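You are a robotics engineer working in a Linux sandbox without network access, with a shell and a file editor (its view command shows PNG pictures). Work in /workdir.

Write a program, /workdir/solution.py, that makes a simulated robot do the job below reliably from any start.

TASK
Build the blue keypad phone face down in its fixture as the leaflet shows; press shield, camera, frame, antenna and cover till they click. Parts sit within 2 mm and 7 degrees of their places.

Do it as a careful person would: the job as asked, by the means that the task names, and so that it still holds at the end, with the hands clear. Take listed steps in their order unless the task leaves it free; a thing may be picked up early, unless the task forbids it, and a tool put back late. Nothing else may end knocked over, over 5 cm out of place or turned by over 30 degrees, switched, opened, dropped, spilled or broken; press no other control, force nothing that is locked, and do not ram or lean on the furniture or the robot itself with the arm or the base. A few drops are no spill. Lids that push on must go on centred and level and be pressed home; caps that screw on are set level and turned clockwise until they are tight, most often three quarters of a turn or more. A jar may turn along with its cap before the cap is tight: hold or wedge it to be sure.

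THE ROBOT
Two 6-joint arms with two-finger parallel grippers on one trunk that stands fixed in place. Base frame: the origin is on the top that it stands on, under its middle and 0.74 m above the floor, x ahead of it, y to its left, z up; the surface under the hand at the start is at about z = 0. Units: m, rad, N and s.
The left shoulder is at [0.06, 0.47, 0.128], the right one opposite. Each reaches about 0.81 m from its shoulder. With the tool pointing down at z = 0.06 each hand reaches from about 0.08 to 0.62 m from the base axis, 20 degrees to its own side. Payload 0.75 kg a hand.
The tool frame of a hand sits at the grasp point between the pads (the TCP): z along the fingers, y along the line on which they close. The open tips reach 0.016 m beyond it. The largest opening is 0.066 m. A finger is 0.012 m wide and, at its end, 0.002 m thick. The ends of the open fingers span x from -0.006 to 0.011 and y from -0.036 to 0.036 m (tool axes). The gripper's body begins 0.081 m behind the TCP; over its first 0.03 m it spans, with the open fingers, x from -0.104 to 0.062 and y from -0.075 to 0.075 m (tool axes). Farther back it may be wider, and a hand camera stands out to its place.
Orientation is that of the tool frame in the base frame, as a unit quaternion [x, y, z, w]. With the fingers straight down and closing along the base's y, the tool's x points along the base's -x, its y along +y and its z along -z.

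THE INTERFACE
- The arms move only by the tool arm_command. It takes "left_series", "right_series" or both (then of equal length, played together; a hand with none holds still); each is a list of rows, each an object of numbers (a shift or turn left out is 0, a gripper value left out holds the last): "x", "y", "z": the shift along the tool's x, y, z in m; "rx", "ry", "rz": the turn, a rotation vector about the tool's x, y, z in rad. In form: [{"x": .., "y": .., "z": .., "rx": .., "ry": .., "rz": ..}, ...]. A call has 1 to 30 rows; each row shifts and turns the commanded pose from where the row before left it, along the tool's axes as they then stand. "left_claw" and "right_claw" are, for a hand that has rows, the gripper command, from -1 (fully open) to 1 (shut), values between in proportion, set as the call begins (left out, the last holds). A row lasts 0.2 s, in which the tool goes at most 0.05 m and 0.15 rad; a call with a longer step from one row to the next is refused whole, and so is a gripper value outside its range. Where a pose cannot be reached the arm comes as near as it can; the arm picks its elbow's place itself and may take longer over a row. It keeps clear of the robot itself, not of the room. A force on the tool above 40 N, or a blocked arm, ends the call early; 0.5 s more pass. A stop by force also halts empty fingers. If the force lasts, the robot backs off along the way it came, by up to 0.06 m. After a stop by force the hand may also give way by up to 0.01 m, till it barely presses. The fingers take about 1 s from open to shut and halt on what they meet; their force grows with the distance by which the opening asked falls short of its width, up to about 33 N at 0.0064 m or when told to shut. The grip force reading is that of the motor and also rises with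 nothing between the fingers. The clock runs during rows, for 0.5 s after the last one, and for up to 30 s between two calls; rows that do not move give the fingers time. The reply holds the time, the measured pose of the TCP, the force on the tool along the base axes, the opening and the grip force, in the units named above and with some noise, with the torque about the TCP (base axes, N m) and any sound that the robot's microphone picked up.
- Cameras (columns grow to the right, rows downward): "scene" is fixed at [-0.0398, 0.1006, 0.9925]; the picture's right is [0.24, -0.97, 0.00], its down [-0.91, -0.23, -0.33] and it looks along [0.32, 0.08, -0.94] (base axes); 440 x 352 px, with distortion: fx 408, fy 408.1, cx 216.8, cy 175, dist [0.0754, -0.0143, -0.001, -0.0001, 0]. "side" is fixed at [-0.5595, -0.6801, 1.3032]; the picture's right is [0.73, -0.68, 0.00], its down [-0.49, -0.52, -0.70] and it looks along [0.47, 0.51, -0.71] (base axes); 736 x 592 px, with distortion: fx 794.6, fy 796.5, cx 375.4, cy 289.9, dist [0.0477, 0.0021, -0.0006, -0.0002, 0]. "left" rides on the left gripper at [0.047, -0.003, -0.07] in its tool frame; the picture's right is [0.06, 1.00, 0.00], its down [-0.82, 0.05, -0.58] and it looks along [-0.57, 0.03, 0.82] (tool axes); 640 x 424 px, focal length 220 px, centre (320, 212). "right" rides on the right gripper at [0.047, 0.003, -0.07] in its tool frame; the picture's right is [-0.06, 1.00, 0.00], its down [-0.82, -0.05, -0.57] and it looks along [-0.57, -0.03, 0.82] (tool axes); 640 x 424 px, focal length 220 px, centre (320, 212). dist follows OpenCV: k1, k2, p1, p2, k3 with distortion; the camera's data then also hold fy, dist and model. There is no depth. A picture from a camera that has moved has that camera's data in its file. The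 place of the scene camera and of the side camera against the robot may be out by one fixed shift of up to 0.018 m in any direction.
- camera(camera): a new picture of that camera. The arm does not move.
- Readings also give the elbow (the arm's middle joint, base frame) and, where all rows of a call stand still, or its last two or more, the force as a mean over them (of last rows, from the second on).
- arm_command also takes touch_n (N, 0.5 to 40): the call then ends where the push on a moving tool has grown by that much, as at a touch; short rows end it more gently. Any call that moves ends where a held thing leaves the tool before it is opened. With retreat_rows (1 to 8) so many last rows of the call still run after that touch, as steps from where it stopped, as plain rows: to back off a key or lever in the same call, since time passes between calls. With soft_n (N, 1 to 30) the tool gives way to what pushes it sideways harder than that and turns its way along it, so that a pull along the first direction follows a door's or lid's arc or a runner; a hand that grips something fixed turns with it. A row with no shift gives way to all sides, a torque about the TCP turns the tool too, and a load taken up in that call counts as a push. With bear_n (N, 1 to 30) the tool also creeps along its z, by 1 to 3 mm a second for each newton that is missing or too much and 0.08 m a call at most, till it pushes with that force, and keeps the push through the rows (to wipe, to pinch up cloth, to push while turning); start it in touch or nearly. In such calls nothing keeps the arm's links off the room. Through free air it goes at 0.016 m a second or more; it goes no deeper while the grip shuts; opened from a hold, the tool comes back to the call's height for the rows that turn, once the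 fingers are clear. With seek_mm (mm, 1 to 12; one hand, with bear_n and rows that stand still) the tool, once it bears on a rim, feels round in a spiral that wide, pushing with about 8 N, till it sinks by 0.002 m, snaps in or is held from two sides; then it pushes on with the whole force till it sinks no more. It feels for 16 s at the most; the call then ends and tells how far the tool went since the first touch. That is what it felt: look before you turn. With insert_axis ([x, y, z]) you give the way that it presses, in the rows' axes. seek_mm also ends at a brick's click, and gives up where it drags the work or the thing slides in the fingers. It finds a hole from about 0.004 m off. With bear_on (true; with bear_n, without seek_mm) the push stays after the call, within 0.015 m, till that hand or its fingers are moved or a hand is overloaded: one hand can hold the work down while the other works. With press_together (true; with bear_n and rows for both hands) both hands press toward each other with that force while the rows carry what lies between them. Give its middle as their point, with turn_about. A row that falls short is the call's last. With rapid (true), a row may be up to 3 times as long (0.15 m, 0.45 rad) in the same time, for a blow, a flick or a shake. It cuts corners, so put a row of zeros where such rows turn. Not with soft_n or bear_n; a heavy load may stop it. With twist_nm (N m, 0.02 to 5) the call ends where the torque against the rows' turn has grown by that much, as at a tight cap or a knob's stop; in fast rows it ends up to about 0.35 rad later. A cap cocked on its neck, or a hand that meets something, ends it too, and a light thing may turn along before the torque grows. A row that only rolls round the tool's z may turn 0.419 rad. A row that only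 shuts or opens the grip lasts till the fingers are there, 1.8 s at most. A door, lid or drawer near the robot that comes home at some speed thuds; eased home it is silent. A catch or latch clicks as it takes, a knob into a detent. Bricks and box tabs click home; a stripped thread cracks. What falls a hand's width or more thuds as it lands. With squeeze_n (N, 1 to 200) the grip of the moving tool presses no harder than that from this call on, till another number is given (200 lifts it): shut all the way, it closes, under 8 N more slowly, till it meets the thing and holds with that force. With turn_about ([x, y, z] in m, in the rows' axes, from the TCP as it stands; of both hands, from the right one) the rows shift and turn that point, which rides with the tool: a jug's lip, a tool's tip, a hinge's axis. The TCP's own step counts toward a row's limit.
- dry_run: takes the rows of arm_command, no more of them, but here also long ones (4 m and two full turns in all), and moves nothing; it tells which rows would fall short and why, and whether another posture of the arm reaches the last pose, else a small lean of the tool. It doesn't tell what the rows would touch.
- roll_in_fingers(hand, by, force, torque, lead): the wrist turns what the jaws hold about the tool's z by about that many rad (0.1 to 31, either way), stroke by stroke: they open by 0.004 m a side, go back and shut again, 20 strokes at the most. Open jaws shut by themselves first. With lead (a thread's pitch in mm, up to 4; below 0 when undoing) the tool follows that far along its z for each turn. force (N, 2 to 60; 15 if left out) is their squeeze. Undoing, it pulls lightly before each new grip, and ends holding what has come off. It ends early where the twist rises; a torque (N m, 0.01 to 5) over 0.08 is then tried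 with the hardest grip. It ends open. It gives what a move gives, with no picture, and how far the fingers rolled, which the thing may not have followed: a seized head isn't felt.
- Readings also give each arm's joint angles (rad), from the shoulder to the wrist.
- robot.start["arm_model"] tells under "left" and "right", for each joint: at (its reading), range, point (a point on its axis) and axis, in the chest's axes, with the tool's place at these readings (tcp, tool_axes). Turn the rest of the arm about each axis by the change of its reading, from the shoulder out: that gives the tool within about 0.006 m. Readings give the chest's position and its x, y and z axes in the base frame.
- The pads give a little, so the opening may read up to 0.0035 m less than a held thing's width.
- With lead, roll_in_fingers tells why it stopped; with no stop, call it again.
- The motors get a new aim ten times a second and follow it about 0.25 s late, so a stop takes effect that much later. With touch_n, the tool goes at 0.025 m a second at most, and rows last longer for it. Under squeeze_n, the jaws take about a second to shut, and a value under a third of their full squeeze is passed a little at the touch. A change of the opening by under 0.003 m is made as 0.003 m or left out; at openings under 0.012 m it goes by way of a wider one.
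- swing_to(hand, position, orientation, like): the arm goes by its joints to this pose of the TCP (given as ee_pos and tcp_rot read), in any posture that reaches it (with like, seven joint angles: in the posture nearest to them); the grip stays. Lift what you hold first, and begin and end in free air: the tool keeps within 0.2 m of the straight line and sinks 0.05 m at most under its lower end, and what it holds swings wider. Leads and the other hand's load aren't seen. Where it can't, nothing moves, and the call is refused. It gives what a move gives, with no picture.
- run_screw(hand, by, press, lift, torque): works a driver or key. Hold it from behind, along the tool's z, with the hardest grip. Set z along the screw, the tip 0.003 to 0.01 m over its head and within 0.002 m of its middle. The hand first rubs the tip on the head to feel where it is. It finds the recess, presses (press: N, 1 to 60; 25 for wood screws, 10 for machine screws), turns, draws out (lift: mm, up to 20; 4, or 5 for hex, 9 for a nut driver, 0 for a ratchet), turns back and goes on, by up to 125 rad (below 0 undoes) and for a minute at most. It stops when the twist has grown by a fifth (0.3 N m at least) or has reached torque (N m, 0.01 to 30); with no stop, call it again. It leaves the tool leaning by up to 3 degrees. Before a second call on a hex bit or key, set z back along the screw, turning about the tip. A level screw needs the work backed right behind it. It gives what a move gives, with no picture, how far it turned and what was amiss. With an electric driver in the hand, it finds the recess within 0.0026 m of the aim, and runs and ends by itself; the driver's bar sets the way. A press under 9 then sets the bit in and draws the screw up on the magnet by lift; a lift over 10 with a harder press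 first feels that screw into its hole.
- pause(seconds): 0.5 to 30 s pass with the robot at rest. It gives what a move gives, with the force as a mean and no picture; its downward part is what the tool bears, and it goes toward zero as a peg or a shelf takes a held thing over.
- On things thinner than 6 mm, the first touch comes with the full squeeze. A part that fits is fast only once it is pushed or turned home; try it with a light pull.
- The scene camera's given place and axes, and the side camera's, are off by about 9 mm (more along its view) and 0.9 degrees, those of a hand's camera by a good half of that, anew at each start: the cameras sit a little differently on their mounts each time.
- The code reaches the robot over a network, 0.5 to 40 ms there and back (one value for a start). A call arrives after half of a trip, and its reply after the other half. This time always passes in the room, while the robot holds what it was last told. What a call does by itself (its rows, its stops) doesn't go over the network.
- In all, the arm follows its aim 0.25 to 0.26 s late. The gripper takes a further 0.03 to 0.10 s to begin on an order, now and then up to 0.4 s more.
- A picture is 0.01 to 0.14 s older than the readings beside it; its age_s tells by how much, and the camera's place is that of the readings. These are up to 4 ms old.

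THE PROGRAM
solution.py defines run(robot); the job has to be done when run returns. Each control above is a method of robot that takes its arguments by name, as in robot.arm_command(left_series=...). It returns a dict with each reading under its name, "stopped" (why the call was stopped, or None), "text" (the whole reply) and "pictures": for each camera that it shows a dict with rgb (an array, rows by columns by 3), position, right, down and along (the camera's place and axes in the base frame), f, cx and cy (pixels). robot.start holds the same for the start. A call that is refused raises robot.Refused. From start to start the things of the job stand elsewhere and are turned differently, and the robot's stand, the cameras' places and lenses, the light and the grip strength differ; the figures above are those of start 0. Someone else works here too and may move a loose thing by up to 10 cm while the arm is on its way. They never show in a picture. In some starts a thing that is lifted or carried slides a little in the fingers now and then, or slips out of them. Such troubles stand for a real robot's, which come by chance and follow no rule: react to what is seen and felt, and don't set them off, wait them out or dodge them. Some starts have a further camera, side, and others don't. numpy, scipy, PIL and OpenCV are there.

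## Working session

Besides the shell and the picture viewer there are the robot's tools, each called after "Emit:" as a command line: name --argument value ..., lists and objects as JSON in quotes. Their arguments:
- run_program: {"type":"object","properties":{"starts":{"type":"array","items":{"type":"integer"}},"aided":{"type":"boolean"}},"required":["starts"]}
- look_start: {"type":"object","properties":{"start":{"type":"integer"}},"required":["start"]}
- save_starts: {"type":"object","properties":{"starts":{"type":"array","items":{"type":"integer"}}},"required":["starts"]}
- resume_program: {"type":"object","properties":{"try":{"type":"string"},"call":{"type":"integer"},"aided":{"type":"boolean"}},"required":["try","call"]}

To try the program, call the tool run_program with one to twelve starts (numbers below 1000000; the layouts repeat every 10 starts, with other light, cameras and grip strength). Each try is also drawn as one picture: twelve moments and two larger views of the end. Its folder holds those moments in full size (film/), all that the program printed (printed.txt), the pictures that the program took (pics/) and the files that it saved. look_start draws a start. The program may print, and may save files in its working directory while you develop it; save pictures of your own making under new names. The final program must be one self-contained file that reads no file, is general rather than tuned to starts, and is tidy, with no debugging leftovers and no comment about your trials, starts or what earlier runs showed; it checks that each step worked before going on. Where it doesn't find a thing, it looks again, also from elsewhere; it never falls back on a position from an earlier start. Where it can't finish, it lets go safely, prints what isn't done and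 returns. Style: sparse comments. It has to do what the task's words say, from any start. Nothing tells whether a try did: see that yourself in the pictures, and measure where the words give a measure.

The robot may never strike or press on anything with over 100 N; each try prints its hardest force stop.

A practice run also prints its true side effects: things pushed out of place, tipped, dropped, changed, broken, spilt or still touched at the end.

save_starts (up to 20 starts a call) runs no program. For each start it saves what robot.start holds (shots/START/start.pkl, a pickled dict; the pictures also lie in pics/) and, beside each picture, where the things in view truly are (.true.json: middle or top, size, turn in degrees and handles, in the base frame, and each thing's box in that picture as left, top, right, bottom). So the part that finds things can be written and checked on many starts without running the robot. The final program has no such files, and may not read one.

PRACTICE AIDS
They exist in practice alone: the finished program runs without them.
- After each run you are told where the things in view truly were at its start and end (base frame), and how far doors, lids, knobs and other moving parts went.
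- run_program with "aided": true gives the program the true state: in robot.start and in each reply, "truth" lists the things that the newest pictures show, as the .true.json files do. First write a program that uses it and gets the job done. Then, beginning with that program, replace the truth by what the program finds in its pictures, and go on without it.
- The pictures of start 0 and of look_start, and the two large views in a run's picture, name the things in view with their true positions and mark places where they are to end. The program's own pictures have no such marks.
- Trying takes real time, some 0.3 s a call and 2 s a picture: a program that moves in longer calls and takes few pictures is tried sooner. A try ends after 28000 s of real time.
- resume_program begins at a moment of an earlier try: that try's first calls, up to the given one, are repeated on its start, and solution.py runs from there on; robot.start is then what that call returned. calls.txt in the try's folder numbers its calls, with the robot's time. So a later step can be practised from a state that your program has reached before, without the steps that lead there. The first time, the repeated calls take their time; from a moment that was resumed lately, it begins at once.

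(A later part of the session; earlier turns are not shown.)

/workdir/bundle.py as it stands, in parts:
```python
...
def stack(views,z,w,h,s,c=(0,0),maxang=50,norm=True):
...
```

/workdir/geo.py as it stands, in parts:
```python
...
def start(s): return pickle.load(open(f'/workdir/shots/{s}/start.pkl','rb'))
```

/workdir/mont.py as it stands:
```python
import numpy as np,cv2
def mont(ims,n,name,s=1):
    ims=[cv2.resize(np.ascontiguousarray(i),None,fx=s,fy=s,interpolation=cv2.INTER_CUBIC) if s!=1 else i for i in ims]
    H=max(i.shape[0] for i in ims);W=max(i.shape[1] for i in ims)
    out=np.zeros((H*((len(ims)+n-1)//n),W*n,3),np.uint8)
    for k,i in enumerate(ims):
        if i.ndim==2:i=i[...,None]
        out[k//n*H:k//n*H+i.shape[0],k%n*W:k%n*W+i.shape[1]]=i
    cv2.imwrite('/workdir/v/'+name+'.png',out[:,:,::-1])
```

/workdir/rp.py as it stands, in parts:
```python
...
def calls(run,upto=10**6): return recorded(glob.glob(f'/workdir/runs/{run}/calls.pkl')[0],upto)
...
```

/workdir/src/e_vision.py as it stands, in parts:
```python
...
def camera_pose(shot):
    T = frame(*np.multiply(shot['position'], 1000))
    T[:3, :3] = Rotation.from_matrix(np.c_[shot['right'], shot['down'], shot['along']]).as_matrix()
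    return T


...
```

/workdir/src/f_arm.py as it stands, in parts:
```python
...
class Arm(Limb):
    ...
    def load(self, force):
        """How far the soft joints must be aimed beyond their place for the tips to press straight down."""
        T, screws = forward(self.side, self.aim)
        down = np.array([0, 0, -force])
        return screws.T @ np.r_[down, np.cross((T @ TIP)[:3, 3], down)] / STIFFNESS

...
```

```bash
cd /workdir; ls runs | tail -5; grep -n -B6 -A2 "out of reach" runs/029*22*/dev.txt | cut -c1-220 | head -60; cat rp.py sk.py
```

```text
026_start5
027_start14
028_start20
029_start21
029_start22
377-  ! 226 None ['left hand would fall short: row 1, 2 (row 1: the arm would meet the other arm; short by 0.143 m and 0.628 rad; no clear posture reaches the last pose from here)']
378-  ! 227 None ['left hand would fall short: row 1, 2 (row 1: the arm would meet the other arm; short by 0.143 m and 0.628 rad; no clear posture reaches the last pose from here)']
379-  ! 228 None ['left hand would fall short: row 2 (row 2: the arm would meet the other arm; short by 0.049 m and 0.0 rad; no clear posture reaches the last pose from here; it does with the tool turned by [-0.471, -0.0
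380-  ! 229 None ['left hand would fall short: row 2 (row 2: the arm would meet the other arm; short by 0.049 m and 0.0 rad; no clear posture reaches the last pose from here; it does with the tool turned by [-0.471, -0.0
381-  ! 230 None ['left hand would fall short: row 1, 2 (row 1: the arm would meet the other arm; short by 0.125 m and 0.541 rad; no clear posture reaches the last pose from here)']
382-  ! 231 None ['left hand would fall short: row 1, 2 (row 1: the arm would meet the other arm; short by 0.125 m and 0.541 rad; no clear posture reaches the last pose from here)']
383:#### FAILED the key sheet is out of reach
384-INSTALL 231 t=278 ['microphone']
385-  ! 232 None ['every row is in reach']
--
655-  ! 380 None ['left hand would fall short: row 1, 2 (row 1: the arm would meet the other arm; short by 0.113 m and 0.524 rad; no clear posture reaches the last pose from here; it does with the tool turned by [0.105, 
656-  ! 381 None ['left hand would fall short: row 1, 2 (row 1: the arm would meet the other arm; short by 0.113 m and 0.524 rad; no clear posture reaches the last pose from here; it does with the tool turned by [0.105, 
657-  ! 382 None ['left hand would fall short: row 1, 2 (row 1: the arm would meet the other arm; short by 0.14 m and 0.349 rad; no clear posture reaches the last pose from here; it does with the tool turned by [-0.471, 
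658-  ! 383 None ['left hand would fall short: row 1, 2 (row 1: the arm would meet the other arm; short by 0.14 m and 0.349 rad; no clear posture reaches the last pose from here; it does with the tool turned by [-0.471, 
659-  ! 384 None ['left hand would fall short: row 1, 2 (row 1: the arm would meet the other arm; short by 0.099 m and 0.227 rad; another posture of the arm reaches the last pose)']
660-  ! 385 None ['left hand would fall short: row 1, 2 (row 1: the arm would meet the other arm; short by 0.099 m and 0.227 rad; another posture of the arm reaches the last pose)']
661:#### FAILED the earpiece is out of reach
662-INSTALL 385 t=518 ['display']
663-SEATED 385 t=518 ['display']
--
957-  ! 519 None ['left hand would fall short: row 1, 2 (row 1: the arm would meet the other arm; short by 0.049 m and 0.07 rad; no clear posture reaches the last pose from here; it does with the tool turned by [0.436, -
958-  ! 520 None ['left hand would fall short: row 1, 2 (row 1: the arm would meet the other arm; short by 0.049 m and 0.07 rad; no clear posture reaches the last pose from here; it does with the tool turned by [0.436, -
959-  ! 521 None ['left hand would fall short: row 1, 2 (row 1: the arm would meet the other arm; short by 0.115 m and 0.506 rad; no clear posture reaches the last pose from here)']
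960-  ! 522 None ['left hand would fall short: row 2 (row 2: the arm would meet the other arm; short by 0.037 m and 0.0 rad; no clear posture reaches the last pose from here; it does with the tool turned by [-0.419, 0.29
961-  ! 523 None ['left hand would fall short: row 1, 2 (row 1: the arm would meet the other arm; short by 0.115 m and 0.506 rad; no clear posture reaches the last pose from here)']
962-  ! 524 None ['left hand would fall short: row 2 (row 2: the arm would meet the other arm; short by 0.037 m and 0.0 rad; no clear posture reaches the last pose from here; it does with the tool turned by [-0.419, 0.29
963:#### FAILED the shield is out of reach
964-INSTALL 524 t=714 ['camera']
965-  choose right [  0.   0.   3.   0.   0. 180.] 12.0 22.0 0
--
2923-  ! 1160 None ['hardest press of base, trunk or arm so far: 72 N']
2924-  grip 1160 14.599999999999998 ->14.6 1.3
2925-  ! 1161 None ['hardest press of base, trunk or arm so far: 72 N']
2926-  go 1161 t=2202 True [156.13 -66.13  38.  ] [-6.61 -2.56 -2.78 -0.06  0.81  0.02]
2927-SEEK 1161 t=2202 ['torch']
2928-  ! 1162 None ['every row is in reach']
2929:  ! 1163 None ["right hand out of reach, approached as far as the arm can: row 15 (row 15: the arm would meet the robot's body; short by 0.0 m and 0.052 rad)", 'hardest press of base, trunk or arm so far: 72 N']
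2930-  go 1163 t=2206 False [156.7  -57.84  89.57] [-12.06  -6.98 -52.34 -43.22  -9.95  44.7 ]
2931-  ! 1164 None ['hardest press of base, trunk or arm so far: 72 N']
--
2995-  grip 1189 0 ->11.0 13.3
2996-  look 1190 r stands 0.72/371 torch 0.85/22
2997-      tips->part [ -6.13   0.03  -4.45  88.12   0.13 156.87] seat->part [ 182.11 -163.08   -3.19   82.29  -62.26   79.67] open 11.0 F [0.28 0.37 2.  ] true [-0.31 -2.83 -2.59] -165.0 90
2998-  ! 1191 None ['hardest press of base, trunk or arm so far: 72 N']
2999-  go 1191 t=2255 True [152.04 -70.25  35.94] [ 0.37 -0.87  0.28 -0.02  0.04 -0.19]
3000-PLACE 1191 t=2255 ['right', 'torch']
3001:  ! 1192 None ["right hand out of reach, approached as far as the arm can: row 6 (row 6: the arm would meet the robot's body; short by 0.0 m and 0.07 rad)", 'hardest press of base, trunk or arm so far: 72 N']
3002-  go 1192 t=2257 False [156.78 -65.51  40.03] [ -6.93  -4.1    3.69  14.76   7.02 134.21]
3003-  ! 1193 None ['hardest press of base, trunk or arm so far: 72 N']
--
3017-  ! 1199 None ['hardest press of base, trunk or arm so far: 72 N']
3018-  grip 1199 14.299999999999999 ->14.2 0.1
3019-  ! 1200 None ['hardest press of base, trunk or arm so far: 72 N']
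3020-  go 1200 t=2271 True [155.84 -65.18  41.61] [-0.03 -0.14  0.75  0.05 -0.17 -0.19]
3021-SEEK 1200 t=2271 ['torch']
3022-  ! 1201 None ['every row is in reach']
3023:  ! 1202 None ["right hand out of reach, approached as far as the arm can: row 15 (row 15: the arm would meet the robot's body; short by 0.0 m and 0.122 rad)", 'hardest press of base, trunk or arm so far: 72 N']
3024-  go 1202 t=2275 False [158.88 -57.19  89.57] [ -9.84  -2.   -42.26 -45.48 -12.41  41.65]
3025-  ! 1203 None ['hardest press of base, trunk or arm so far: 72 N']
--
"offline replay: from rp import *; job=replay(run)"
import glob,os,sys
_d='/tmp/rp'+os.environ.get('RP','');os.makedirs(_d,exist_ok=True);os.chdir(_d);sys.path.insert(0,'/workdir')
exec(''.join(open(f).read() for f in sorted(glob.glob(os.environ.get('SRC','/workdir/src')+'/*.py')))+open('/workdir/z_dev.py').read())
from mont import mont
class End(BaseException): pass
class Dead:
    Refused=KeyError
    def __getattr__(s,n):
        def f(**k): raise End()
        return f
def calls(run,upto=10**6): return recorded(glob.glob(f'/workdir/runs/{run}/calls.pkl')[0],upto)
def replay(run,script,upto=10**6):
    job=Job(Recorder(Dead(),calls(run,upto)))
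    try: script(job)
    except End: pass
    return job
"offline seek tests"
from ds import *
import re,time
def cases(run):
    "(part, first call, last call, truth) for each SEEK"
    out=[];cur=None
    for l in open(f'/workdir/runs/{run}/dev.txt'):
        w=l.split()
        if not w: continue
        if w[0]=='SEEK': cur=dict(part=re.findall(r"'([^']*)'",l)[-1],at=int(w[1]),pics=[],insp=[]);out.append(cur)
        elif w[0] in('PICK','INSTALL','SEATED','NUDGE'): cur=None
        elif cur and w[0] in('sightings','look'): cur['pics'].append((w[0],int(w[1])))
    return out
def truths(run):
    T={};out={}
    for i,c in enumerate(calls(run)):
        r=c if i==0 else c[2]
        for t in r.get('truth') or []: T[t['name']]=t
        if 'pictures' in r: out[i]=dict(T)
    return out
def job_at(run,Ls,part):
    job=Job(Recorder(Dead(),calls(run,0)));L=Ls[0];job.quiet=1
    B={**job.parts,'fixture':job.fixture,**job.boards}
    for n,b in B.items(): b.put(None,L['poses'][n].copy(),(.3,.3,.3,.2,.2,.3));job.found.add(b)
    pics=[Picture(l['shot'],Fake(l,job.world)) for l in Ls]
    for p,l in zip(pics,Ls): p.n=l['n']
    names=list(job.parts)
    for n,p in job.parts.items():
        if names.index(n)<names.index(part): job.covered.update(job.parts[h] for h in p.kind.hides)
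    job.covered.add(job.parts[part])
    return job,pics
```

```bash
cd /workdir; for r in 029_start21 029_start22 028_start20; do echo $r; grep -n "hardest press" runs/$r/dev.txt | sed 's/.*so far: //' | uniq -c; done; grep -n -m1 -B12 "hardest press" runs/029_start22/dev.txt | cut -c1-260; grep -l "hardest press" runs/*/dev.txt; grep -ho "fall short.*" runs/02[6-9]*/dev.txt | sed 's/[0-9.-]\+/N/g' | cut -c1-90| sort | uniq -c | sort -rn | head -20
```

```text
029_start21
      1 35 N', 'stopped in row 6 (left hand): the arm was blocked (upper arm on something outside); the commanded pose is now the measured one']
      1 40 N', 'stopped in row 2 (left hand): the arm was blocked (upper arm on something outside); the commanded pose is now the measured one']
      1 50 N', 'stopped in row 2 (left hand): the arm was blocked (upper arm on something outside); the commanded pose is now the measured one']
      1 50 N', 'stopped in row 10 (left hand): the arm was blocked (upper arm on something outside); the commanded pose is now the measured one']
      1 56 N', 'stopped in row 5 (left hand): the arm was blocked (upper arm on something outside); the commanded pose is now the measured one']
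      1 56 N', 'stopped in row 3 (left hand): the arm was blocked (upper arm on something outside); the commanded pose is now the measured one']
      2 56 N']
      1 56 N', 'stopped in row 7 (left hand): the arm was blocked (upper arm on something outside); the commanded pose is now the measured one']
      1 56 N', 'stopped in row 3 (left hand): the arm was blocked (upper arm on something outside); the commanded pose is now the measured one']
      1 56 N', 'stopped in row 4 (left hand): the arm was blocked (upper arm on something outside); the commanded pose is now the measured one']
      1 56 N']
      1 56 N', 'stopped in row 7 (left hand): the arm was blocked (upper arm on something outside); the commanded pose is now the measured one']
      1 56 N', 'stopped in row 2 (left hand): the arm was blocked (upper arm on something outside); the commanded pose is now the measured one']
      1 56 N', 'stopped in row 4 (left hand): the arm was blocked (upper arm on something outside); the commanded pose is now the measured one']
      2 56 N', 'stopped in row 2 (left hand): the arm was blocked (upper arm on something outside); the commanded pose is now the measured one']
      1 56 N', 'stopped in row 3 (left hand): the arm was blocked (upper arm on something outside); the commanded pose is now the measured one']
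      5 56 N']
      1 75 N', 'stopped in row 6 (left hand): the arm was blocked (upper arm on something outside); the commanded pose is now the measured one']
      1 75 N', 'stopped in row 2 (left hand): the arm was blocked (upper arm on something outside); the commanded pose is now the measured one']
      1 75 N', 'stopped in row 3 (left hand): the arm was blocked (upper arm on something outside); the commanded pose is now the measured one']
      2 75 N', 'stopped in row 3 (left hand): the arm was blocked; the commanded pose is now the measured one']
      1 75 N', 'stopped in row 3 (left hand): the arm was blocked (upper arm on something outside); the commanded pose is now the measured one']
      2 75 N']
      1 75 N', 'stopped in row 8 (left hand): the arm was blocked (upper arm on something outside); the commanded pose is now the measured one']
      1 75 N', 'stopped in row 3 (left hand): the arm was blocked; the commanded pose is now the measured one']
      1 75 N', 'stopped in row 4 (left hand): the arm was blocked (upper arm on something outside); the commanded pose is now the measured one']
      1 75 N', 'stopped in row 19 (left hand): the arm was blocked (upper arm on something outside); the commanded pose is now the measured one']
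      1 75 N', 'stopped in row 3 (left hand): the arm was blocked (upper arm on something outside); the commanded pose is now the measured one']
      1 75 N', 'stopped in row 4 (left hand): the arm was blocked (upper arm on something outside); the commanded pose is now the measured one']
     52 75 N']
029_start22
      1 72 N', 'stopped in row 9 (left hand): the arm was blocked (upper arm on something outside); the commanded pose is now the measured one']
      2 72 N', 'stopped in row 3 (left hand): the arm was blocked (upper arm on something outside); the commanded pose is now the measured one']
    145 72 N']
      1 72 N', 'stopped in row 10 (left hand): the arm was blocked (upper arm on something outside); the commanded pose is now the measured one']
      2 72 N', 'stopped in row 3 (left hand): the arm was blocked (upper arm on something outside); the commanded pose is now the measured one']
     18 72 N']
      1 72 N', 'stopped in row 9 (left hand): the arm was blocked (upper arm on something outside); the commanded pose is now the measured one']
      2 72 N', 'stopped in row 3 (left hand): the arm was blocked (upper arm on something outside); the commanded pose is now the measured one']
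     23 72 N']
      1 72 N', 'stopped in row 10 (left hand): the arm was blocked (upper arm on something outside); the commanded pose is now the measured one']
      1 72 N', 'stopped in row 3 (left hand): the arm was blocked (upper arm on something outside); the commanded pose is now the measured one']
      1 72 N', 'stopped in row 4 (left hand): the arm was blocked (upper arm on something outside); the commanded pose is now the measured one']
      8 72 N']
      1 72 N', 'stopped in row 8 (left hand): the arm was blocked; the commanded pose is now the measured one']
      2 72 N', 'stopped in row 3 (left hand): the arm was blocked; the commanded pose is now the measured one']
      3 72 N']
      1 72 N', 'stopped in row 5 (left hand): the arm was blocked (hand on something outside); the commanded pose is now the measured one']
      1 72 N', 'stopped in row 3 (left hand): the arm was blocked; the commanded pose is now the measured one']
      1 72 N', 'stopped in row 5 (left hand): the arm was blocked (hand on something outside); the commanded pose is now the measured one']
    308 72 N']
      1 72 N', 'stopped in row 10 (left hand): the arm was blocked (upper arm on something outside); the commanded pose is now the measured one']
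      2 72 N', 'stopped in row 3 (left hand): the arm was blocked (upper arm on something outside); the commanded pose is now the measured one']
     17 72 N']
      1 72 N', 'stopped in row 8 (left hand): the arm was blocked (upper arm on something outside); the commanded pose is now the measured one']
      1 72 N', 'stopped in row 2 (left hand): the arm was blocked (upper arm on something outside); the commanded pose is now the measured one']
      1 72 N', 'stopped in row 3 (left hand): the arm was blocked (upper arm on something outside); the commanded pose is now the measured one']
     14 72 N']
      1 72 N', 'stopped in row 5 (left hand): the arm was blocked (hand on something outside); the commanded pose is now the measured one']
      1 72 N', 'stopped in row 4 (left hand): the arm was blocked (hand on something outside); the commanded pose is now the measured one']
      1 72 N', 'stopped in row 5 (left hand): the arm was blocked (hand on something outside); the commanded pose is now the measured one']
      1 72 N', 'stopped in row 2 (left hand): the arm was blocked; the commanded pose is now the measured one']
      2 72 N']
      1 72 N', 'stopped in row 2 (left hand): the arm was blocked; the commanded pose is now the measured one']
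    234 72 N']
      1 72 N', 'stopped in row 24 (left hand): the arm was blocked (upper arm on something outside); the commanded pose is now the measured one']
      2 72 N', 'stopped in row 3 (left hand): the arm was blocked (upper arm on something outside); the commanded pose is now the measured one']
      7 72 N']
      1 99 N', 'stopped in row 12 (left hand): the arm was blocked (upper arm on something outside); the commanded pose is now the measured one']
      1 99 N', 'stopped in row 2 (left hand): the arm was blocked (upper arm on something outside); the commanded pose is now the measured one']
      1 99 N', 'stopped in row 3 (left hand): the arm was blocked (upper arm on something outside); the commanded pose is now the measured one']
     12 99 N']
      1 99 N', 'stopped in row 20 (left hand): the arm was blocked (upper arm on something outside); the commanded pose is now the measured one']
      2 99 N', 'stopped in row 3 (left hand): the arm was blocked (upper arm on something outside); the commanded pose is now the measured one']
      2 99 N', 'stopped in row 4 (left hand): the arm was blocked (upper arm on something outside); the commanded pose is now the measured one']
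      1 99 N', 'stopped in row 3 (left hand): the arm was blocked (upper arm on something outside); the commanded pose is now the measured one']
      1 99 N', 'stopped in row 3 (left hand): the arm was blocked; the commanded pose is now the measured one']
      1 99 N', 'stopped in row 2 (left hand): the arm was blocked; the commanded pose is now the measured one']
      1 99 N', 'stopped in row 3 (left hand): the arm was blocked (upper arm on something outside); the commanded pose is now the measured one']
     50 99 N']
028_start20
705-PLACE 409 t=571 ['left', 'main board']
706-  grip 412 0 ->0.0 21.5
707-#### DROP main board 412 [305.54 303.64  44.57]
708-# dropped
709-SEEK 412 t=575 ['main board']
710-  go 413 t=577 True [306.53 379.38 147.51] [-1.68  2.53  0.15  0.82  1.69  1.08]
711-  grip 414 66 ->65.9 0.0
712-  sightings 415 0.51(302 411 10 -89/0) 0.49(301 467 12 92/3) 0.19(302 409 9 91/6) 0.16(302 429 11 91/9) true (array([310., 409.,  13.]), -89.0, 0)
713-  ! 416 None ['every row is in reach']
714-  go 417 t=581 True [296.92 426.02  86.3 ] [-1.96 -1.34 -3.41 -0.86  1.1   0.96]
715-  go 419 t=583 True [336.84 412.55  79.58] [-3.06  2.37  1.6   0.38  0.94  1.31]
716-  ! 421 None ['every row is in reach']
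717:  ! 422 stopped in row 9 (left hand): the arm was blocked (upper arm on something outside); the commanded pose is now the measured one ['the left upper arm leant on something, up to 73 N', 'hardest press of base, trunk or arm so far: 72 N', 'stopped in row
runs/029_start21/dev.txt
runs/029_start22/dev.txt
     83 fall short: row N, N (row N: the arm would meet the other arm; short by N m and N rad; no 
     26 fall short: row N (row N: the arm would meet the robot's body; short by N m and N rad; no 
     14 fall short: row N, N (row N: the arm would meet the other arm; short by N m and N rad; ano
      9 fall short: row N, N (row N: the arm would meet the robot's body; short by N m and N rad; 
      9 fall short: row N (row N: the arm would meet the other arm; short by N m and N rad; no cle
      2 fall short: row N (row N: the arm would meet the robot's body; short by N m and N rad; ano
```

```bash
cd /workdir; cat > t75.py <<'E'
from rp import *
for run in sys.argv[1:]:
    print(run)
    last=None
    for i,c in enumerate(calls(run)):
        if i==0: continue
        n,k,r=c
        if n=='arm_command' and r.get('stopped') and 'blocked' in r['stopped']:
            a='left' if 'left_series' in k else 'right'
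            ex=[l for l in r['text'].splitlines() if 'leant' in l or 'struck' in l]
            if last is None or i-last>1: print(i,a,np.array(r[a+'_ee_pos'])*1000,'elbow',np.array(r[a+'_elbow'])*1000,'q',np.array(r[a+'_joint angles']),r['stopped'].split('blocked')[1][:22],ex)
            last=i
E
NOLOG=1 python t75.py 029_start21 029_start22 | cut -c1-250
```

```text
029_start21
58 left [213.7 313.6 147.6] elbow [  6. 519. 425.] q [ 0.73 -0.43  0.    2.27  0.07  1.3  -0.56]  (upper arm on somethi ['the left upper arm leant on something, up to 36 N']
62 left [203.2 324.2 152.8] elbow [  3.1 517.9 425. ] q [ 0.7  -0.44  0.    2.26  0.1   1.39  0.22]  (upper arm on somethi ['the left upper arm leant on something, up to 45 N']
70 left [213.1 353.9 117.8] elbow [-56.8 515.9 407. ] q [ 0.37 -0.62  0.    2.52  0.3   1.11 -1.08]  (upper arm on somethi ['the left upper arm leant on something, up to 38 N']
77 left [206.1 326.6  97.6] elbow [ 12.1 519.9 425.9] q [ 0.8  -0.42  0.    2.44 -0.03  1.11 -0.37]  (upper arm on somethi ['the left upper arm leant on something, up to 48 N']
81 left [201.8 335.6 109.5] elbow [ 12.1 519.9 425.9] q [ 0.8  -0.42  0.    2.4  -0.04  1.23 -0.33]  (upper arm on somethi ['the left upper arm leant on something, up to 49 N']
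98 left [200.4 375.  100.6] elbow [-28.  517.1 416.9] q [ 0.48 -0.53  0.    2.5   0.1   1.21 -0.76]  (upper arm on somethi ['the left upper arm leant on something, up to 78 N']
110 left [211.1 308.5 126.3] elbow [ 25.2 523.  427.2] q [ 0.98 -0.41  0.    2.33 -0.19  1.22  0.38]  (upper arm on somethi ['the left upper arm leant on something, up to 25 N']
114 left [209.5 354.7 116.5] elbow [ 12.  520.  425.9] q [ 0.81 -0.42  0.    2.38 -0.15  1.3  -1.9 ]  (upper arm on somethi ['the left upper arm leant on something, up to 52 N']
029_start22
422 left [276.9 380.   92.5] elbow [ -4.9 524.2 421.8] q [ 0.69 -0.48  0.    2.56 -0.47  0.85 -0.31]  (upper arm on somethi ['the left upper arm leant on something, up to 73 N']
702 left [153.  248.1  72.7] elbow [ 37.9 525.8 428.1] q [ 1.19 -0.39  0.    2.53 -0.04  0.76  0.24]  (upper arm on somethi ['the left upper arm leant on something, up to 47 N']
749 left [234.1 373.7  68.1] elbow [-10.1 524.  421. ] q [ 0.65 -0.49  0.    2.61 -0.2   0.88 -0.5 ]  (upper arm on somethi ['the left upper arm leant on something, up to 51 N']
799 left [222.6 325.7  97.2] elbow [  7.1 522.9 425. ] q [ 0.79 -0.44  0.    2.46 -0.08  1.02 -0.87]  (upper arm on somethi ['the left upper arm leant on something, up to 53 N']
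817 left [465.4 513.3  66.1] elbow [184.2 504.  406.1] q [-0.27  0.24  0.    1.86  0.4   1.   -1.79] ; the commanded pose i ['the left wrist leant on something, up to 30 N']
828 left [247.9 516.8  74.8] elbow [  7.9 438.1 428.1] q [-0.56 -0.4   0.    2.54  0.35  1.06 -2.08]  (hand on something ou ['the left wrist leant on something, up to 68 N']
1467 left [152.  247.7  68.6] elbow [ 37.9 525.9 427.9] q [ 1.2  -0.39  0.    2.55 -0.03  0.72  0.21]  (upper arm on somethi ['the left upper arm leant on something, up to 47 N']
1505 left [201.9 319.3 104.4] elbow [  8.  523.2 425. ] q [ 0.8  -0.44  0.    2.43  0.02  1.12 -0.61]  (upper arm on somethi ['the left upper arm leant on something, up to 56 N']
1541 left [273.3 511.2  67.8] elbow [ 41.  461.1 433. ] q [-0.47 -0.26  0.    2.46  0.36  1.05 -1.97]  (hand on something ou ['the left wrist leant on something, up to 73 N']
1545 left [274.8 513.9 125.1] elbow [ 10.  445.2 429.1] q [-0.47 -0.38  0.    2.34  0.31  1.26 -1.95] ; the commanded pose i ['the left wrist leant on something, up to 16 N']
1552 left [345.1 512.4  67.5] elbow [ 95.  483.8 432. ] q [-0.37 -0.07  0.    2.26  0.39  0.99 -1.91] ; the commanded pose i ['the left wrist leant on something, up to 36 N']
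1976 left [161.7 350.   68.3] elbow [ 19. 524. 426.] q [ 0.92 -0.42  0.    2.55 -0.04  1.15  0.49]  (upper arm on somethi ['the left upper arm leant on something, up to 31 N']
1992 left [197.1 349.8 103.5] elbow [ -5.  523.1 421.8] q [ 0.69 -0.47  0.    2.45  0.03  1.21  0.45]  (upper arm on somethi ['the left upper arm leant on something, up to 101 N']
2029 left [141.6 309.8  70.9] elbow [ 61.  531.9 426.9] q [ 1.59 -0.4   0.    2.6  -0.5   1.11 -1.29]  (upper arm on somethi ['the left upper arm leant on something, up to 46 N']
```

View /workdir/start0/pics/000_side.png

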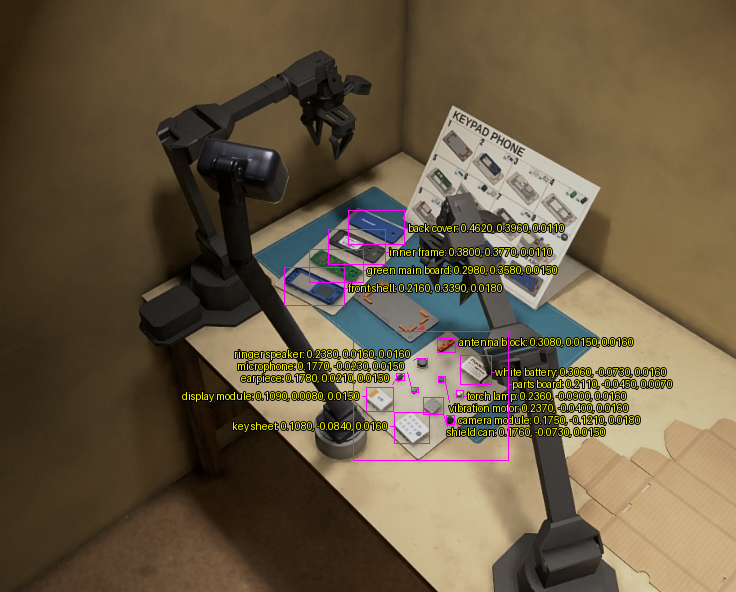

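```bash
cd /workdir; ls shots; ls shots/*/ | head -20; ls shots/*/pics/*side*.png 2>/dev/null; cat mont.py
```

```text
0
1
10
11
12
13
14
15
16
17
18
19
2
3
4
5
6
7
8
9
shots/0/:
pics
start.pkl

shots/1/:
pics
start.pkl

shots/10/:
pics
start.pkl

shots/11/:
pics
start.pkl

shots/12/:
pics
start.pkl

shots/0/pics/000_side.png
shots/1/pics/000_side.png
shots/10/pics/000_side.png
shots/11/pics/000_side.png
shots/12/pics/000_side.png
shots/13/pics/000_side.png
shots/14/pics/000_side.png
shots/15/pics/000_side.png
shots/16/pics/000_side.png
shots/17/pics/000_side.png
shots/18/pics/000_side.png
shots/19/pics/000_side.png
shots/2/pics/000_side.png
shots/3/pics/000_side.png
shots/4/pics/000_side.png
shots/5/pics/000_side.png
shots/6/pics/000_side.png
shots/7/pics/000_side.png
shots/8/pics/000_side.png
shots/9/pics/000_side.png
import numpy as np,cv2
def mont(ims,n,name,s=1):
    ims=[cv2.resize(np.ascontiguousarray(i),None,fx=s,fy=s,interpolation=cv2.INTER_CUBIC) if s!=1 else i for i in ims]
    H=max(i.shape[0] for i in ims);W=max(i.shape[1] for i in ims)
    out=np.zeros((H*((len(ims)+n-1)//n),W*n,3),np.uint8)
    for k,i in enumerate(ims):
        if i.ndim==2:i=i[...,None]
        out[k//n*H:k//n*H+i.shape[0],k%n*W:k%n*W+i.shape[1]]=i
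    cv2.imwrite('/workdir/v/'+name+'.png',out[:,:,::-1])
```

```bash
cd /workdir; python -c "
from mont import *
ims=[]
for i in range(12):
    im=cv2.imread(f'shots/{i}/pics/000_side.png')[:,:,::-1].copy()
    im=np.uint8(255*(im/255)**.7)
    cv2.putText(im,str(i),(10,40),0,1.4,(255,255,0),3);ims.append(im)
mont(ims,4,'a',0.62)"
```

```text
(no output)
```

View /workdir/v/a.png

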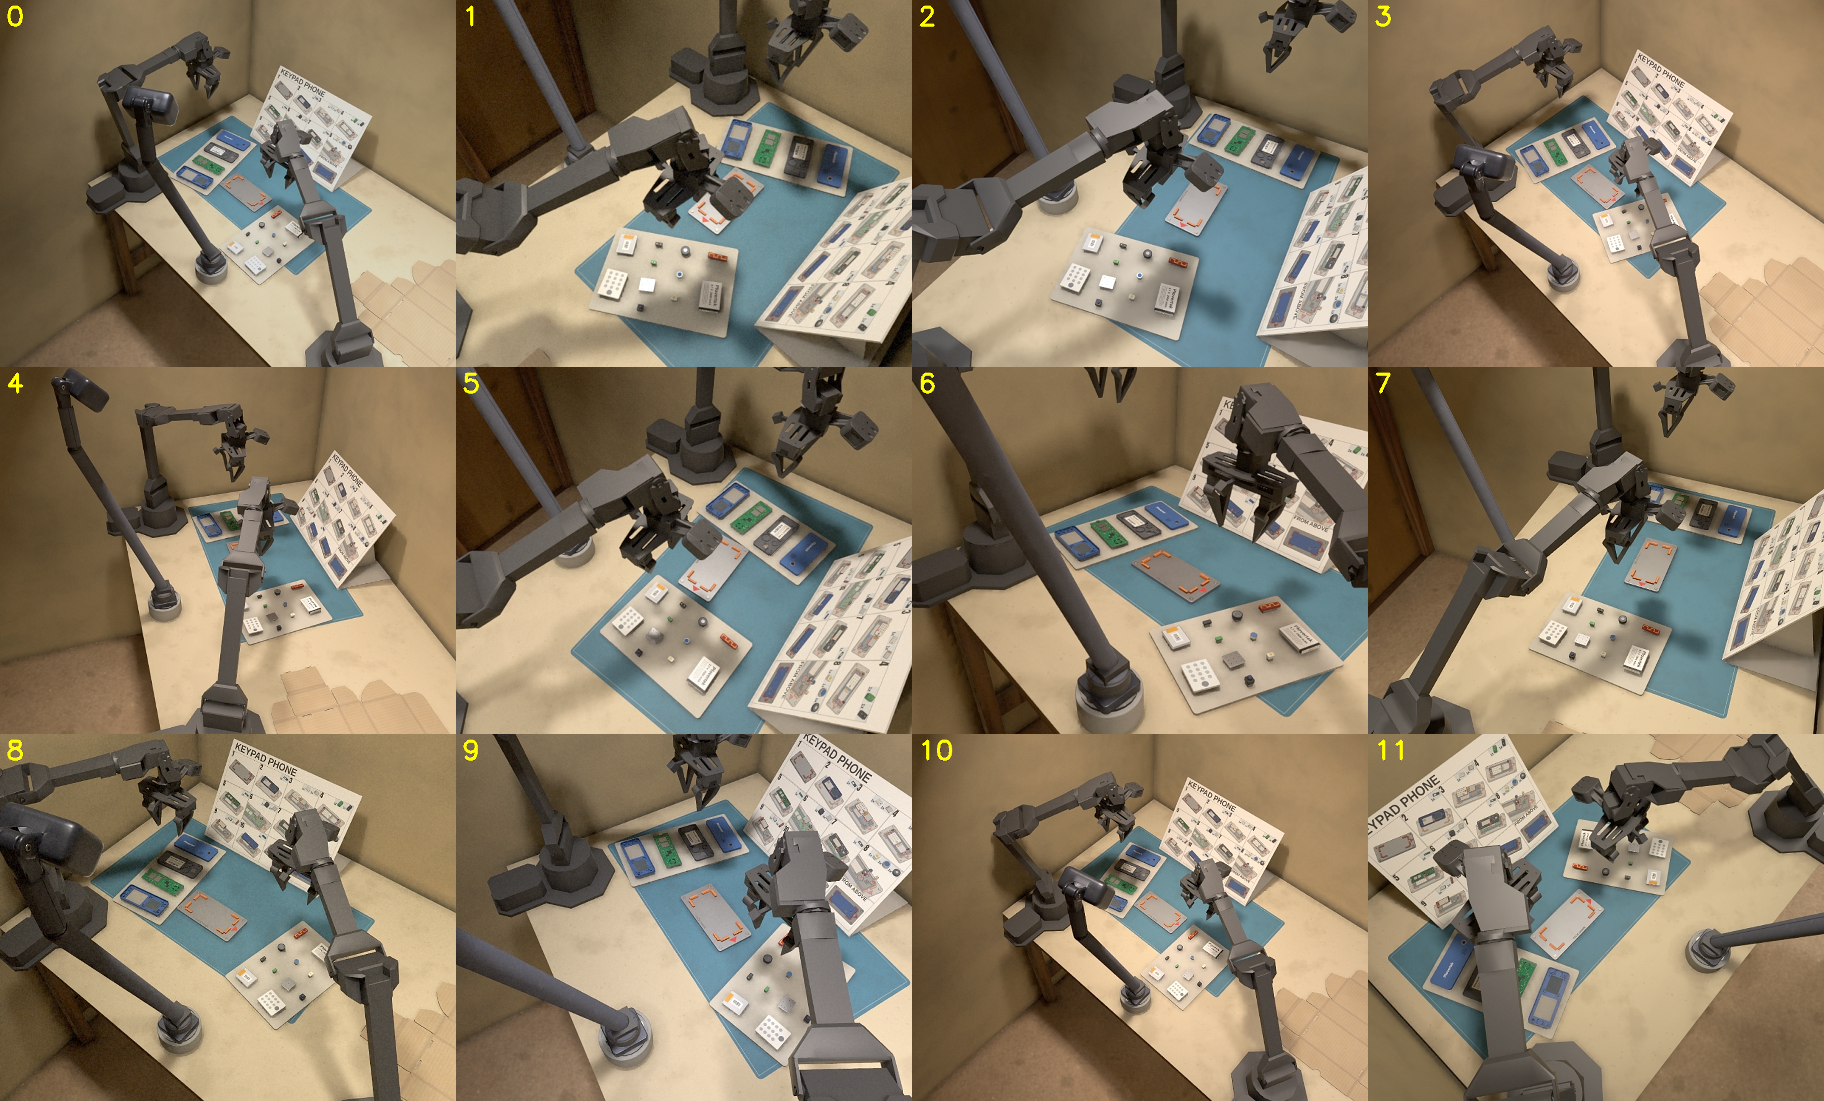

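```bash
cd /workdir; cat > t76.py <<'E'
import pickle,glob,sys,numpy as np,os
np.set_printoptions(precision=2,suppress=True,linewidth=200)
def kink(q):
    r=300*np.sin(q[1]);return 60+r*np.cos(q[0]),470-r*np.sin(q[0])+40*abs(np.cos(q[0]))+10*abs(np.sin(q[0]))
for p in sorted(glob.glob('runs/02[2-9]*/calls.pkl')):
    f=open(p,'rb');pickle.load(f);free=[];blk=[];i=0
    while True:
        try: n,k,r=pickle.load(f)
        except Exception: break
        i+=1
        if n=='arm_command' and 'left_series' in k:
            q=r['left_joint angles'];x,y=kink(q)
            (blk if 'upper arm' in (r['stopped'] or '') else free).append((round(y),round(x),i))
    print(p.split('/')[1],'free',sorted(free)[-4:],'blocked',sorted(blk)[:4])
E
python t76.py
```

```text
022_start2 free [(533, 15, 110), (534, -70, 44), (535, -75, 49), (536, -79, 42)] blocked []
023_start7 free [(570, -36, 47), (571, -37, 46), (573, -41, 52), (580, -45, 44)] blocked []
024_start1 free [(564, -6, 42), (566, -9, 41), (569, -13, 46), (573, -16, 39)] blocked []
024_start2 free [(533, 15, 706), (534, -75, 49), (534, 13, 504), (538, -80, 42)] blocked []
024_start6 free [(575, -25, 53), (578, -28, 52), (581, -33, 58), (584, -34, 50)] blocked []
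024_start7 free [(570, -34, 53), (571, -40, 59), (571, -37, 52), (579, -46, 50)] blocked []
025_start10 free [(557, -1, 45), (559, -4, 44), (560, -6, 52), (568, -15, 42)] blocked []
025_start11 free [(566, -9, 43), (568, -10, 42), (571, -15, 48), (574, -18, 40)] blocked []
025_start13 free [(572, -29, 50), (573, -30, 49), (575, -34, 56), (581, -41, 47)] blocked []
025_start6 free [(575, -25, 53), (577, -28, 52), (580, -32, 58), (585, -35, 50)] blocked []
025_start8 free [(557, -2, 45), (560, -7, 44), (562, -8, 50), (565, -12, 42)] blocked []
025_start9 free [(533, 14, 247), (533, 14, 388), (533, 14, 503), (534, -77, 42)] blocked []
026_start10 free [(551, 10, 44), (551, 10, 45), (560, -6, 50), (569, -17, 42)] blocked []
026_start13 free [(567, -16, 58), (567, -14, 49), (576, -35, 63), (582, -41, 47)] blocked []
026_start14 free [(555, -8, 44), (556, -11, 45), (563, -29, 50), (567, -33, 42)] blocked []
026_start5 free [(560, -11, 39), (560, -8, 38), (567, -28, 48), (572, -36, 36)] blocked []
027_start14 free [(469, 94, 227), (470, 91, 221), (470, 93, 222), (470, 93, 223)] blocked []
028_start20 free [(552, 8, 45), (553, 9, 44), (561, -8, 53), (565, -12, 42)] blocked []
029_start21 free [(582, -68, 101), (582, -65, 102), (595, 17, 87), (597, -12, 111)] blocked [(572, -117, 72), (573, -111, 71), (574, -102, 70), (580, -73, 98)]
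029_start22 free [(584, 65, 2025), (594, -46, 426), (598, 49, 2036), (598, 52, 2035)] blocked [(593, -52, 751), (594, -52, 749), (594, -52, 750), (594, -46, 424)]
```

```bash
cd /workdir; cat > t77.py <<'E'
import pickle,numpy as np,cv2
from mont import mont
ims=[]
for i in range(10):
    out=None
    for j in (i,i+10):
      s=pickle.load(open(f'shots/{j}/start.pkl','rb'))
      for c in ('left','scene','side'):
        if c not in s['pictures']: continue
        p=s['pictures'][c]
        Y,X=np.meshgrid(np.arange(760,-200,-2.),np.arange(800,-160,-2.))
        P=np.stack([X,Y,0*X],-1)/1000-p['position']
        z=P@p['along'];a=P@p['right']/z;b=P@p['down']/z
        k=p.get('dist',[0]*5);r2=a*a+b*b;d=1+k[0]*r2+k[1]*r2*r2
        u=np.float32(a*d*p['f']+p['cx']);v=np.float32(b*d*p.get('fy',p['f'])+p['cy'])
        im=cv2.remap(p['rgb'],u,v,cv2.INTER_LINEAR);ok=(z>0)&(u>0)&(v>0)&(u<p['rgb'].shape[1]-1)&(v<p['rgb'].shape[0]-1)
        if out is None: out=np.zeros_like(im);have=np.zeros(ok.shape,bool)
        out[ok&~have]=im[ok&~have];have|=ok
    out=np.uint8(255*(out/255)**.7)
    for y in (500,550,600,650): out[::4,(760-y)//2]=(255,0,0)
    for x in (0,250,500): out[(800-x)//2,::4]=(255,0,0)
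    cv2.putText(out,str(i),(400,40),0,1.2,(255,255,0),2);ims.append(out)
mont(ims,4,'a')
E
python t77.py
```

```text
(no output)
```

View /workdir/v/a.png

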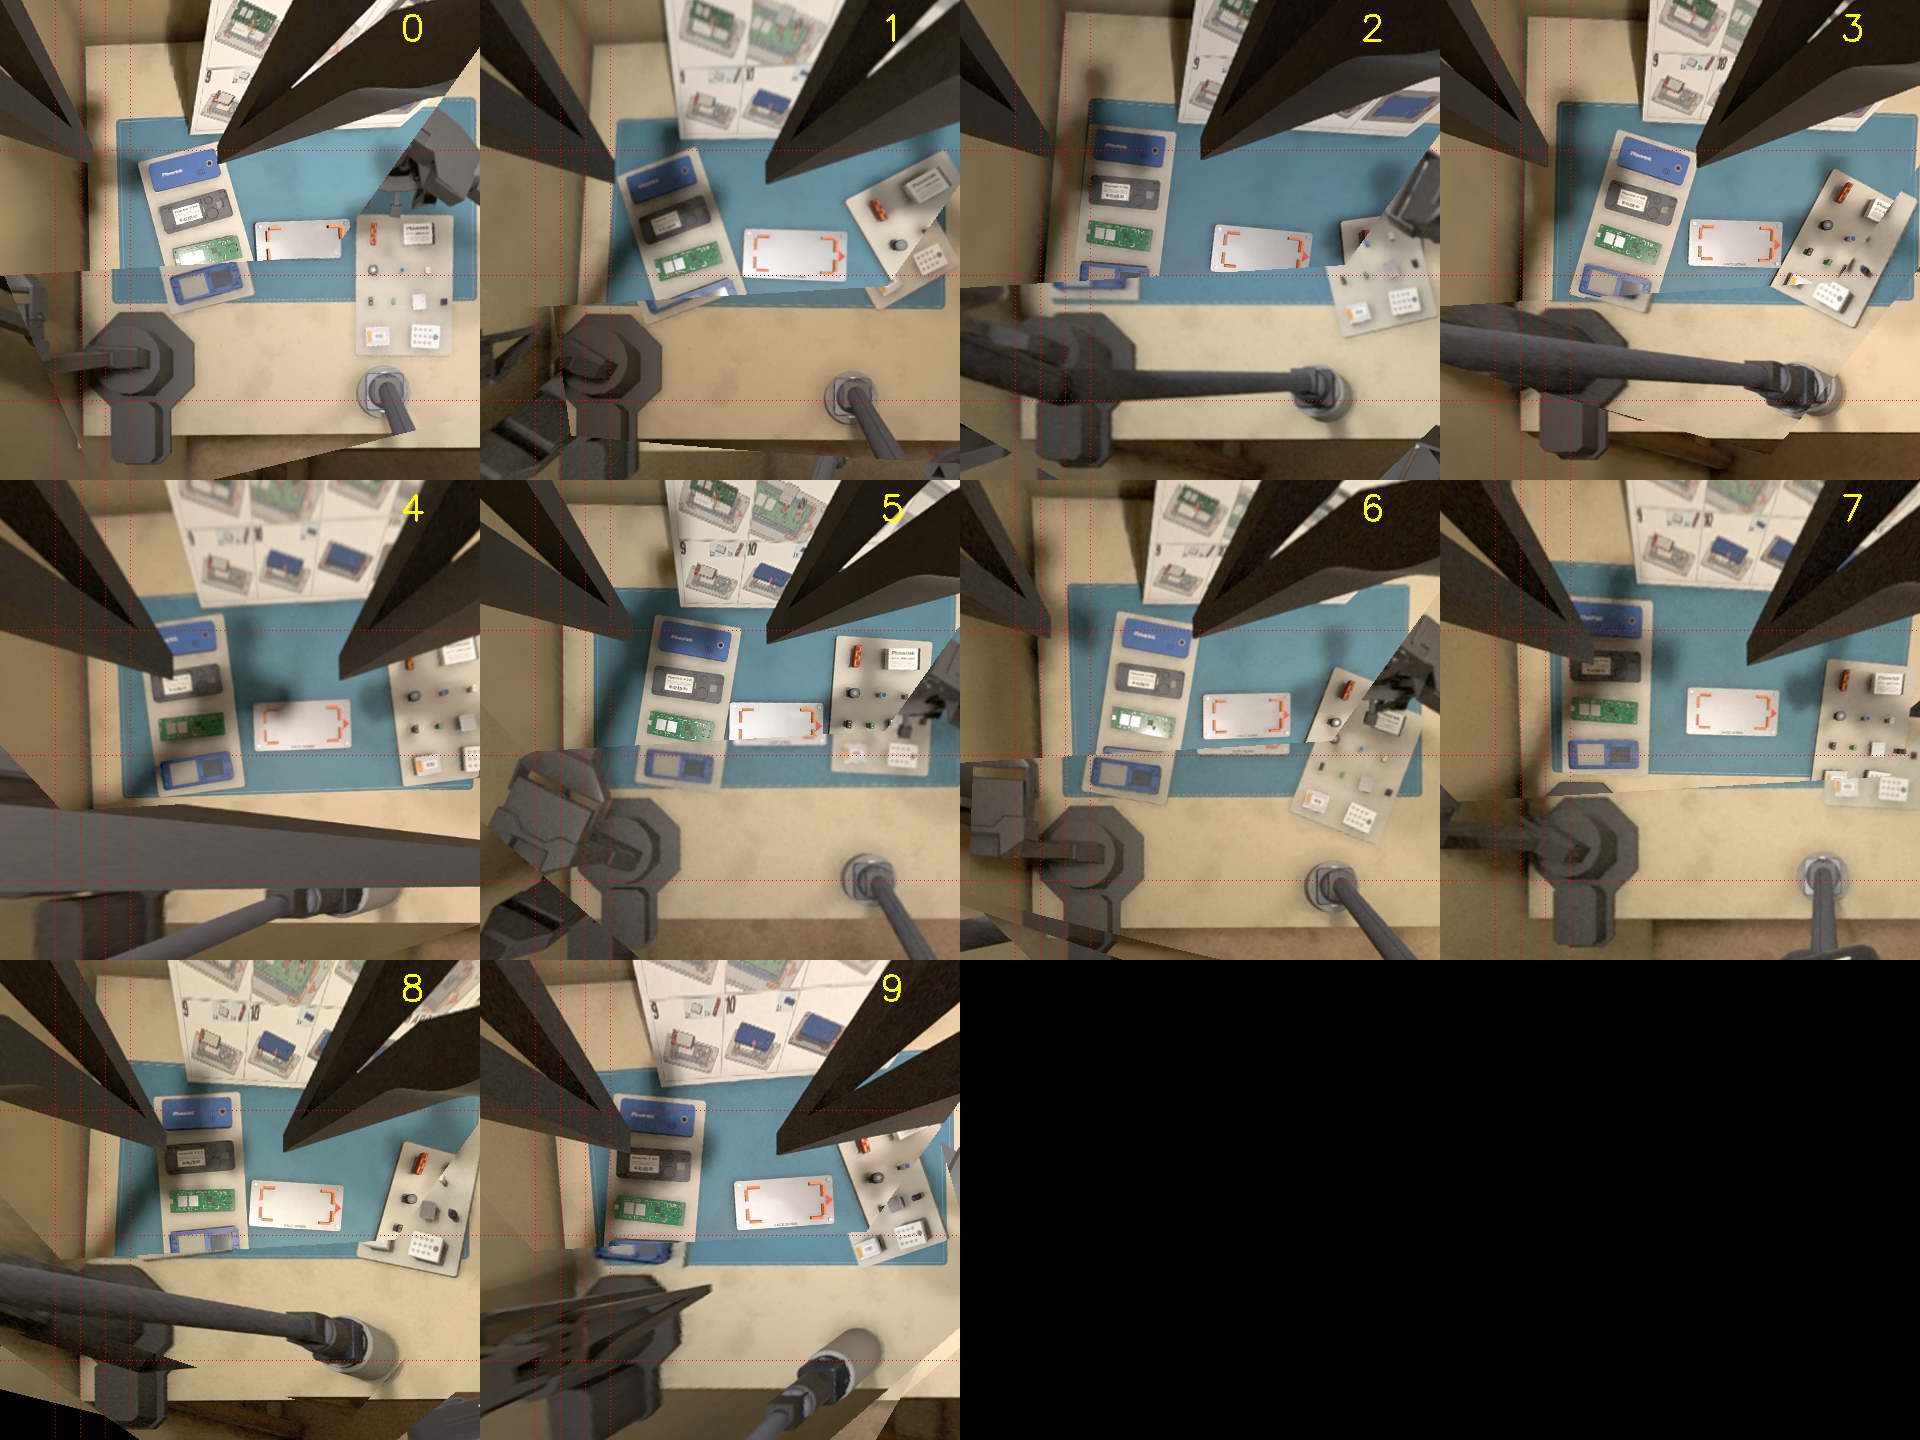

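```bash
cd /workdir; cat > t78.py <<'E'
import pickle,glob,sys,numpy as np,os
for p in sorted(glob.glob('runs/02[2-9]*/calls.pkl')):
    f=open(p,'rb');pickle.load(f);i=0
    while True:
        try: n,k,r=pickle.load(f)
        except Exception: break
        i+=1
        if n=='arm_command' and k.get('left_claw')==1:
            q=r['left_joint angles'];m=lambda w,d:470+(d-300*np.sin(q[1]))*np.sin(q[0])+w*np.cos(q[0])
            print(p.split('/')[1],i,np.round(np.array(r['left_ee_pos'])*1000),q[:2],'%.0f %.0f %.0f'%(m(40,10),m(55,0),m(60,10)));break
E
python t78.py
```

```text
022_start2 48 [230. 437.  32.] [0.171, -0.41] 531 545 551
023_start7 51 [224. 381.  31.] [0.559, -0.347] 563 571 580
024_start1 45 [208. 328.  33.] [0.71, -0.265] 558 563 573
024_start2 48 [230. 437.  32.] [0.171, -0.41] 531 545 551
024_start6 57 [213. 359.  32.] [0.668, -0.34] 570 575 585
024_start7 58 [223. 381.  32.] [0.564, -0.342] 563 570 580
025_start10 51 [218. 341.  32.] [0.674, -0.232] 551 556 566
025_start11 47 [208. 328.  34.] [0.709, -0.271] 559 564 574
025_start13 55 [211. 364.  31.] [0.62, -0.332] 565 572 581
025_start6 57 [213. 358.  31.] [0.67, -0.339] 570 575 585
025_start8 49 [224. 343.  31.] [0.674, -0.239] 552 557 567
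025_start9 49 [231. 445.  32.] [0.152, -0.389] 528 542 548
026_start10 48 [218. 341.  32.] [0.679, -0.23] 550 556 566
026_start13 61 [212. 364.  32.] [0.621, -0.333] 565 572 582
026_start14 48 [230. 366.  32.] [0.538, -0.29] 553 561 571
026_start5 46 [221. 363.  32.] [0.592, -0.305] 559 566 576
028_start20 51 [219. 342.  32.] [0.672, -0.234] 551 556 566
029_start21 52 [208. 328.  32.] [0.714, -0.265] 558 563 573
029_start22 56 [230. 401.  31.] [0.372, -0.361] 549 560 568
```

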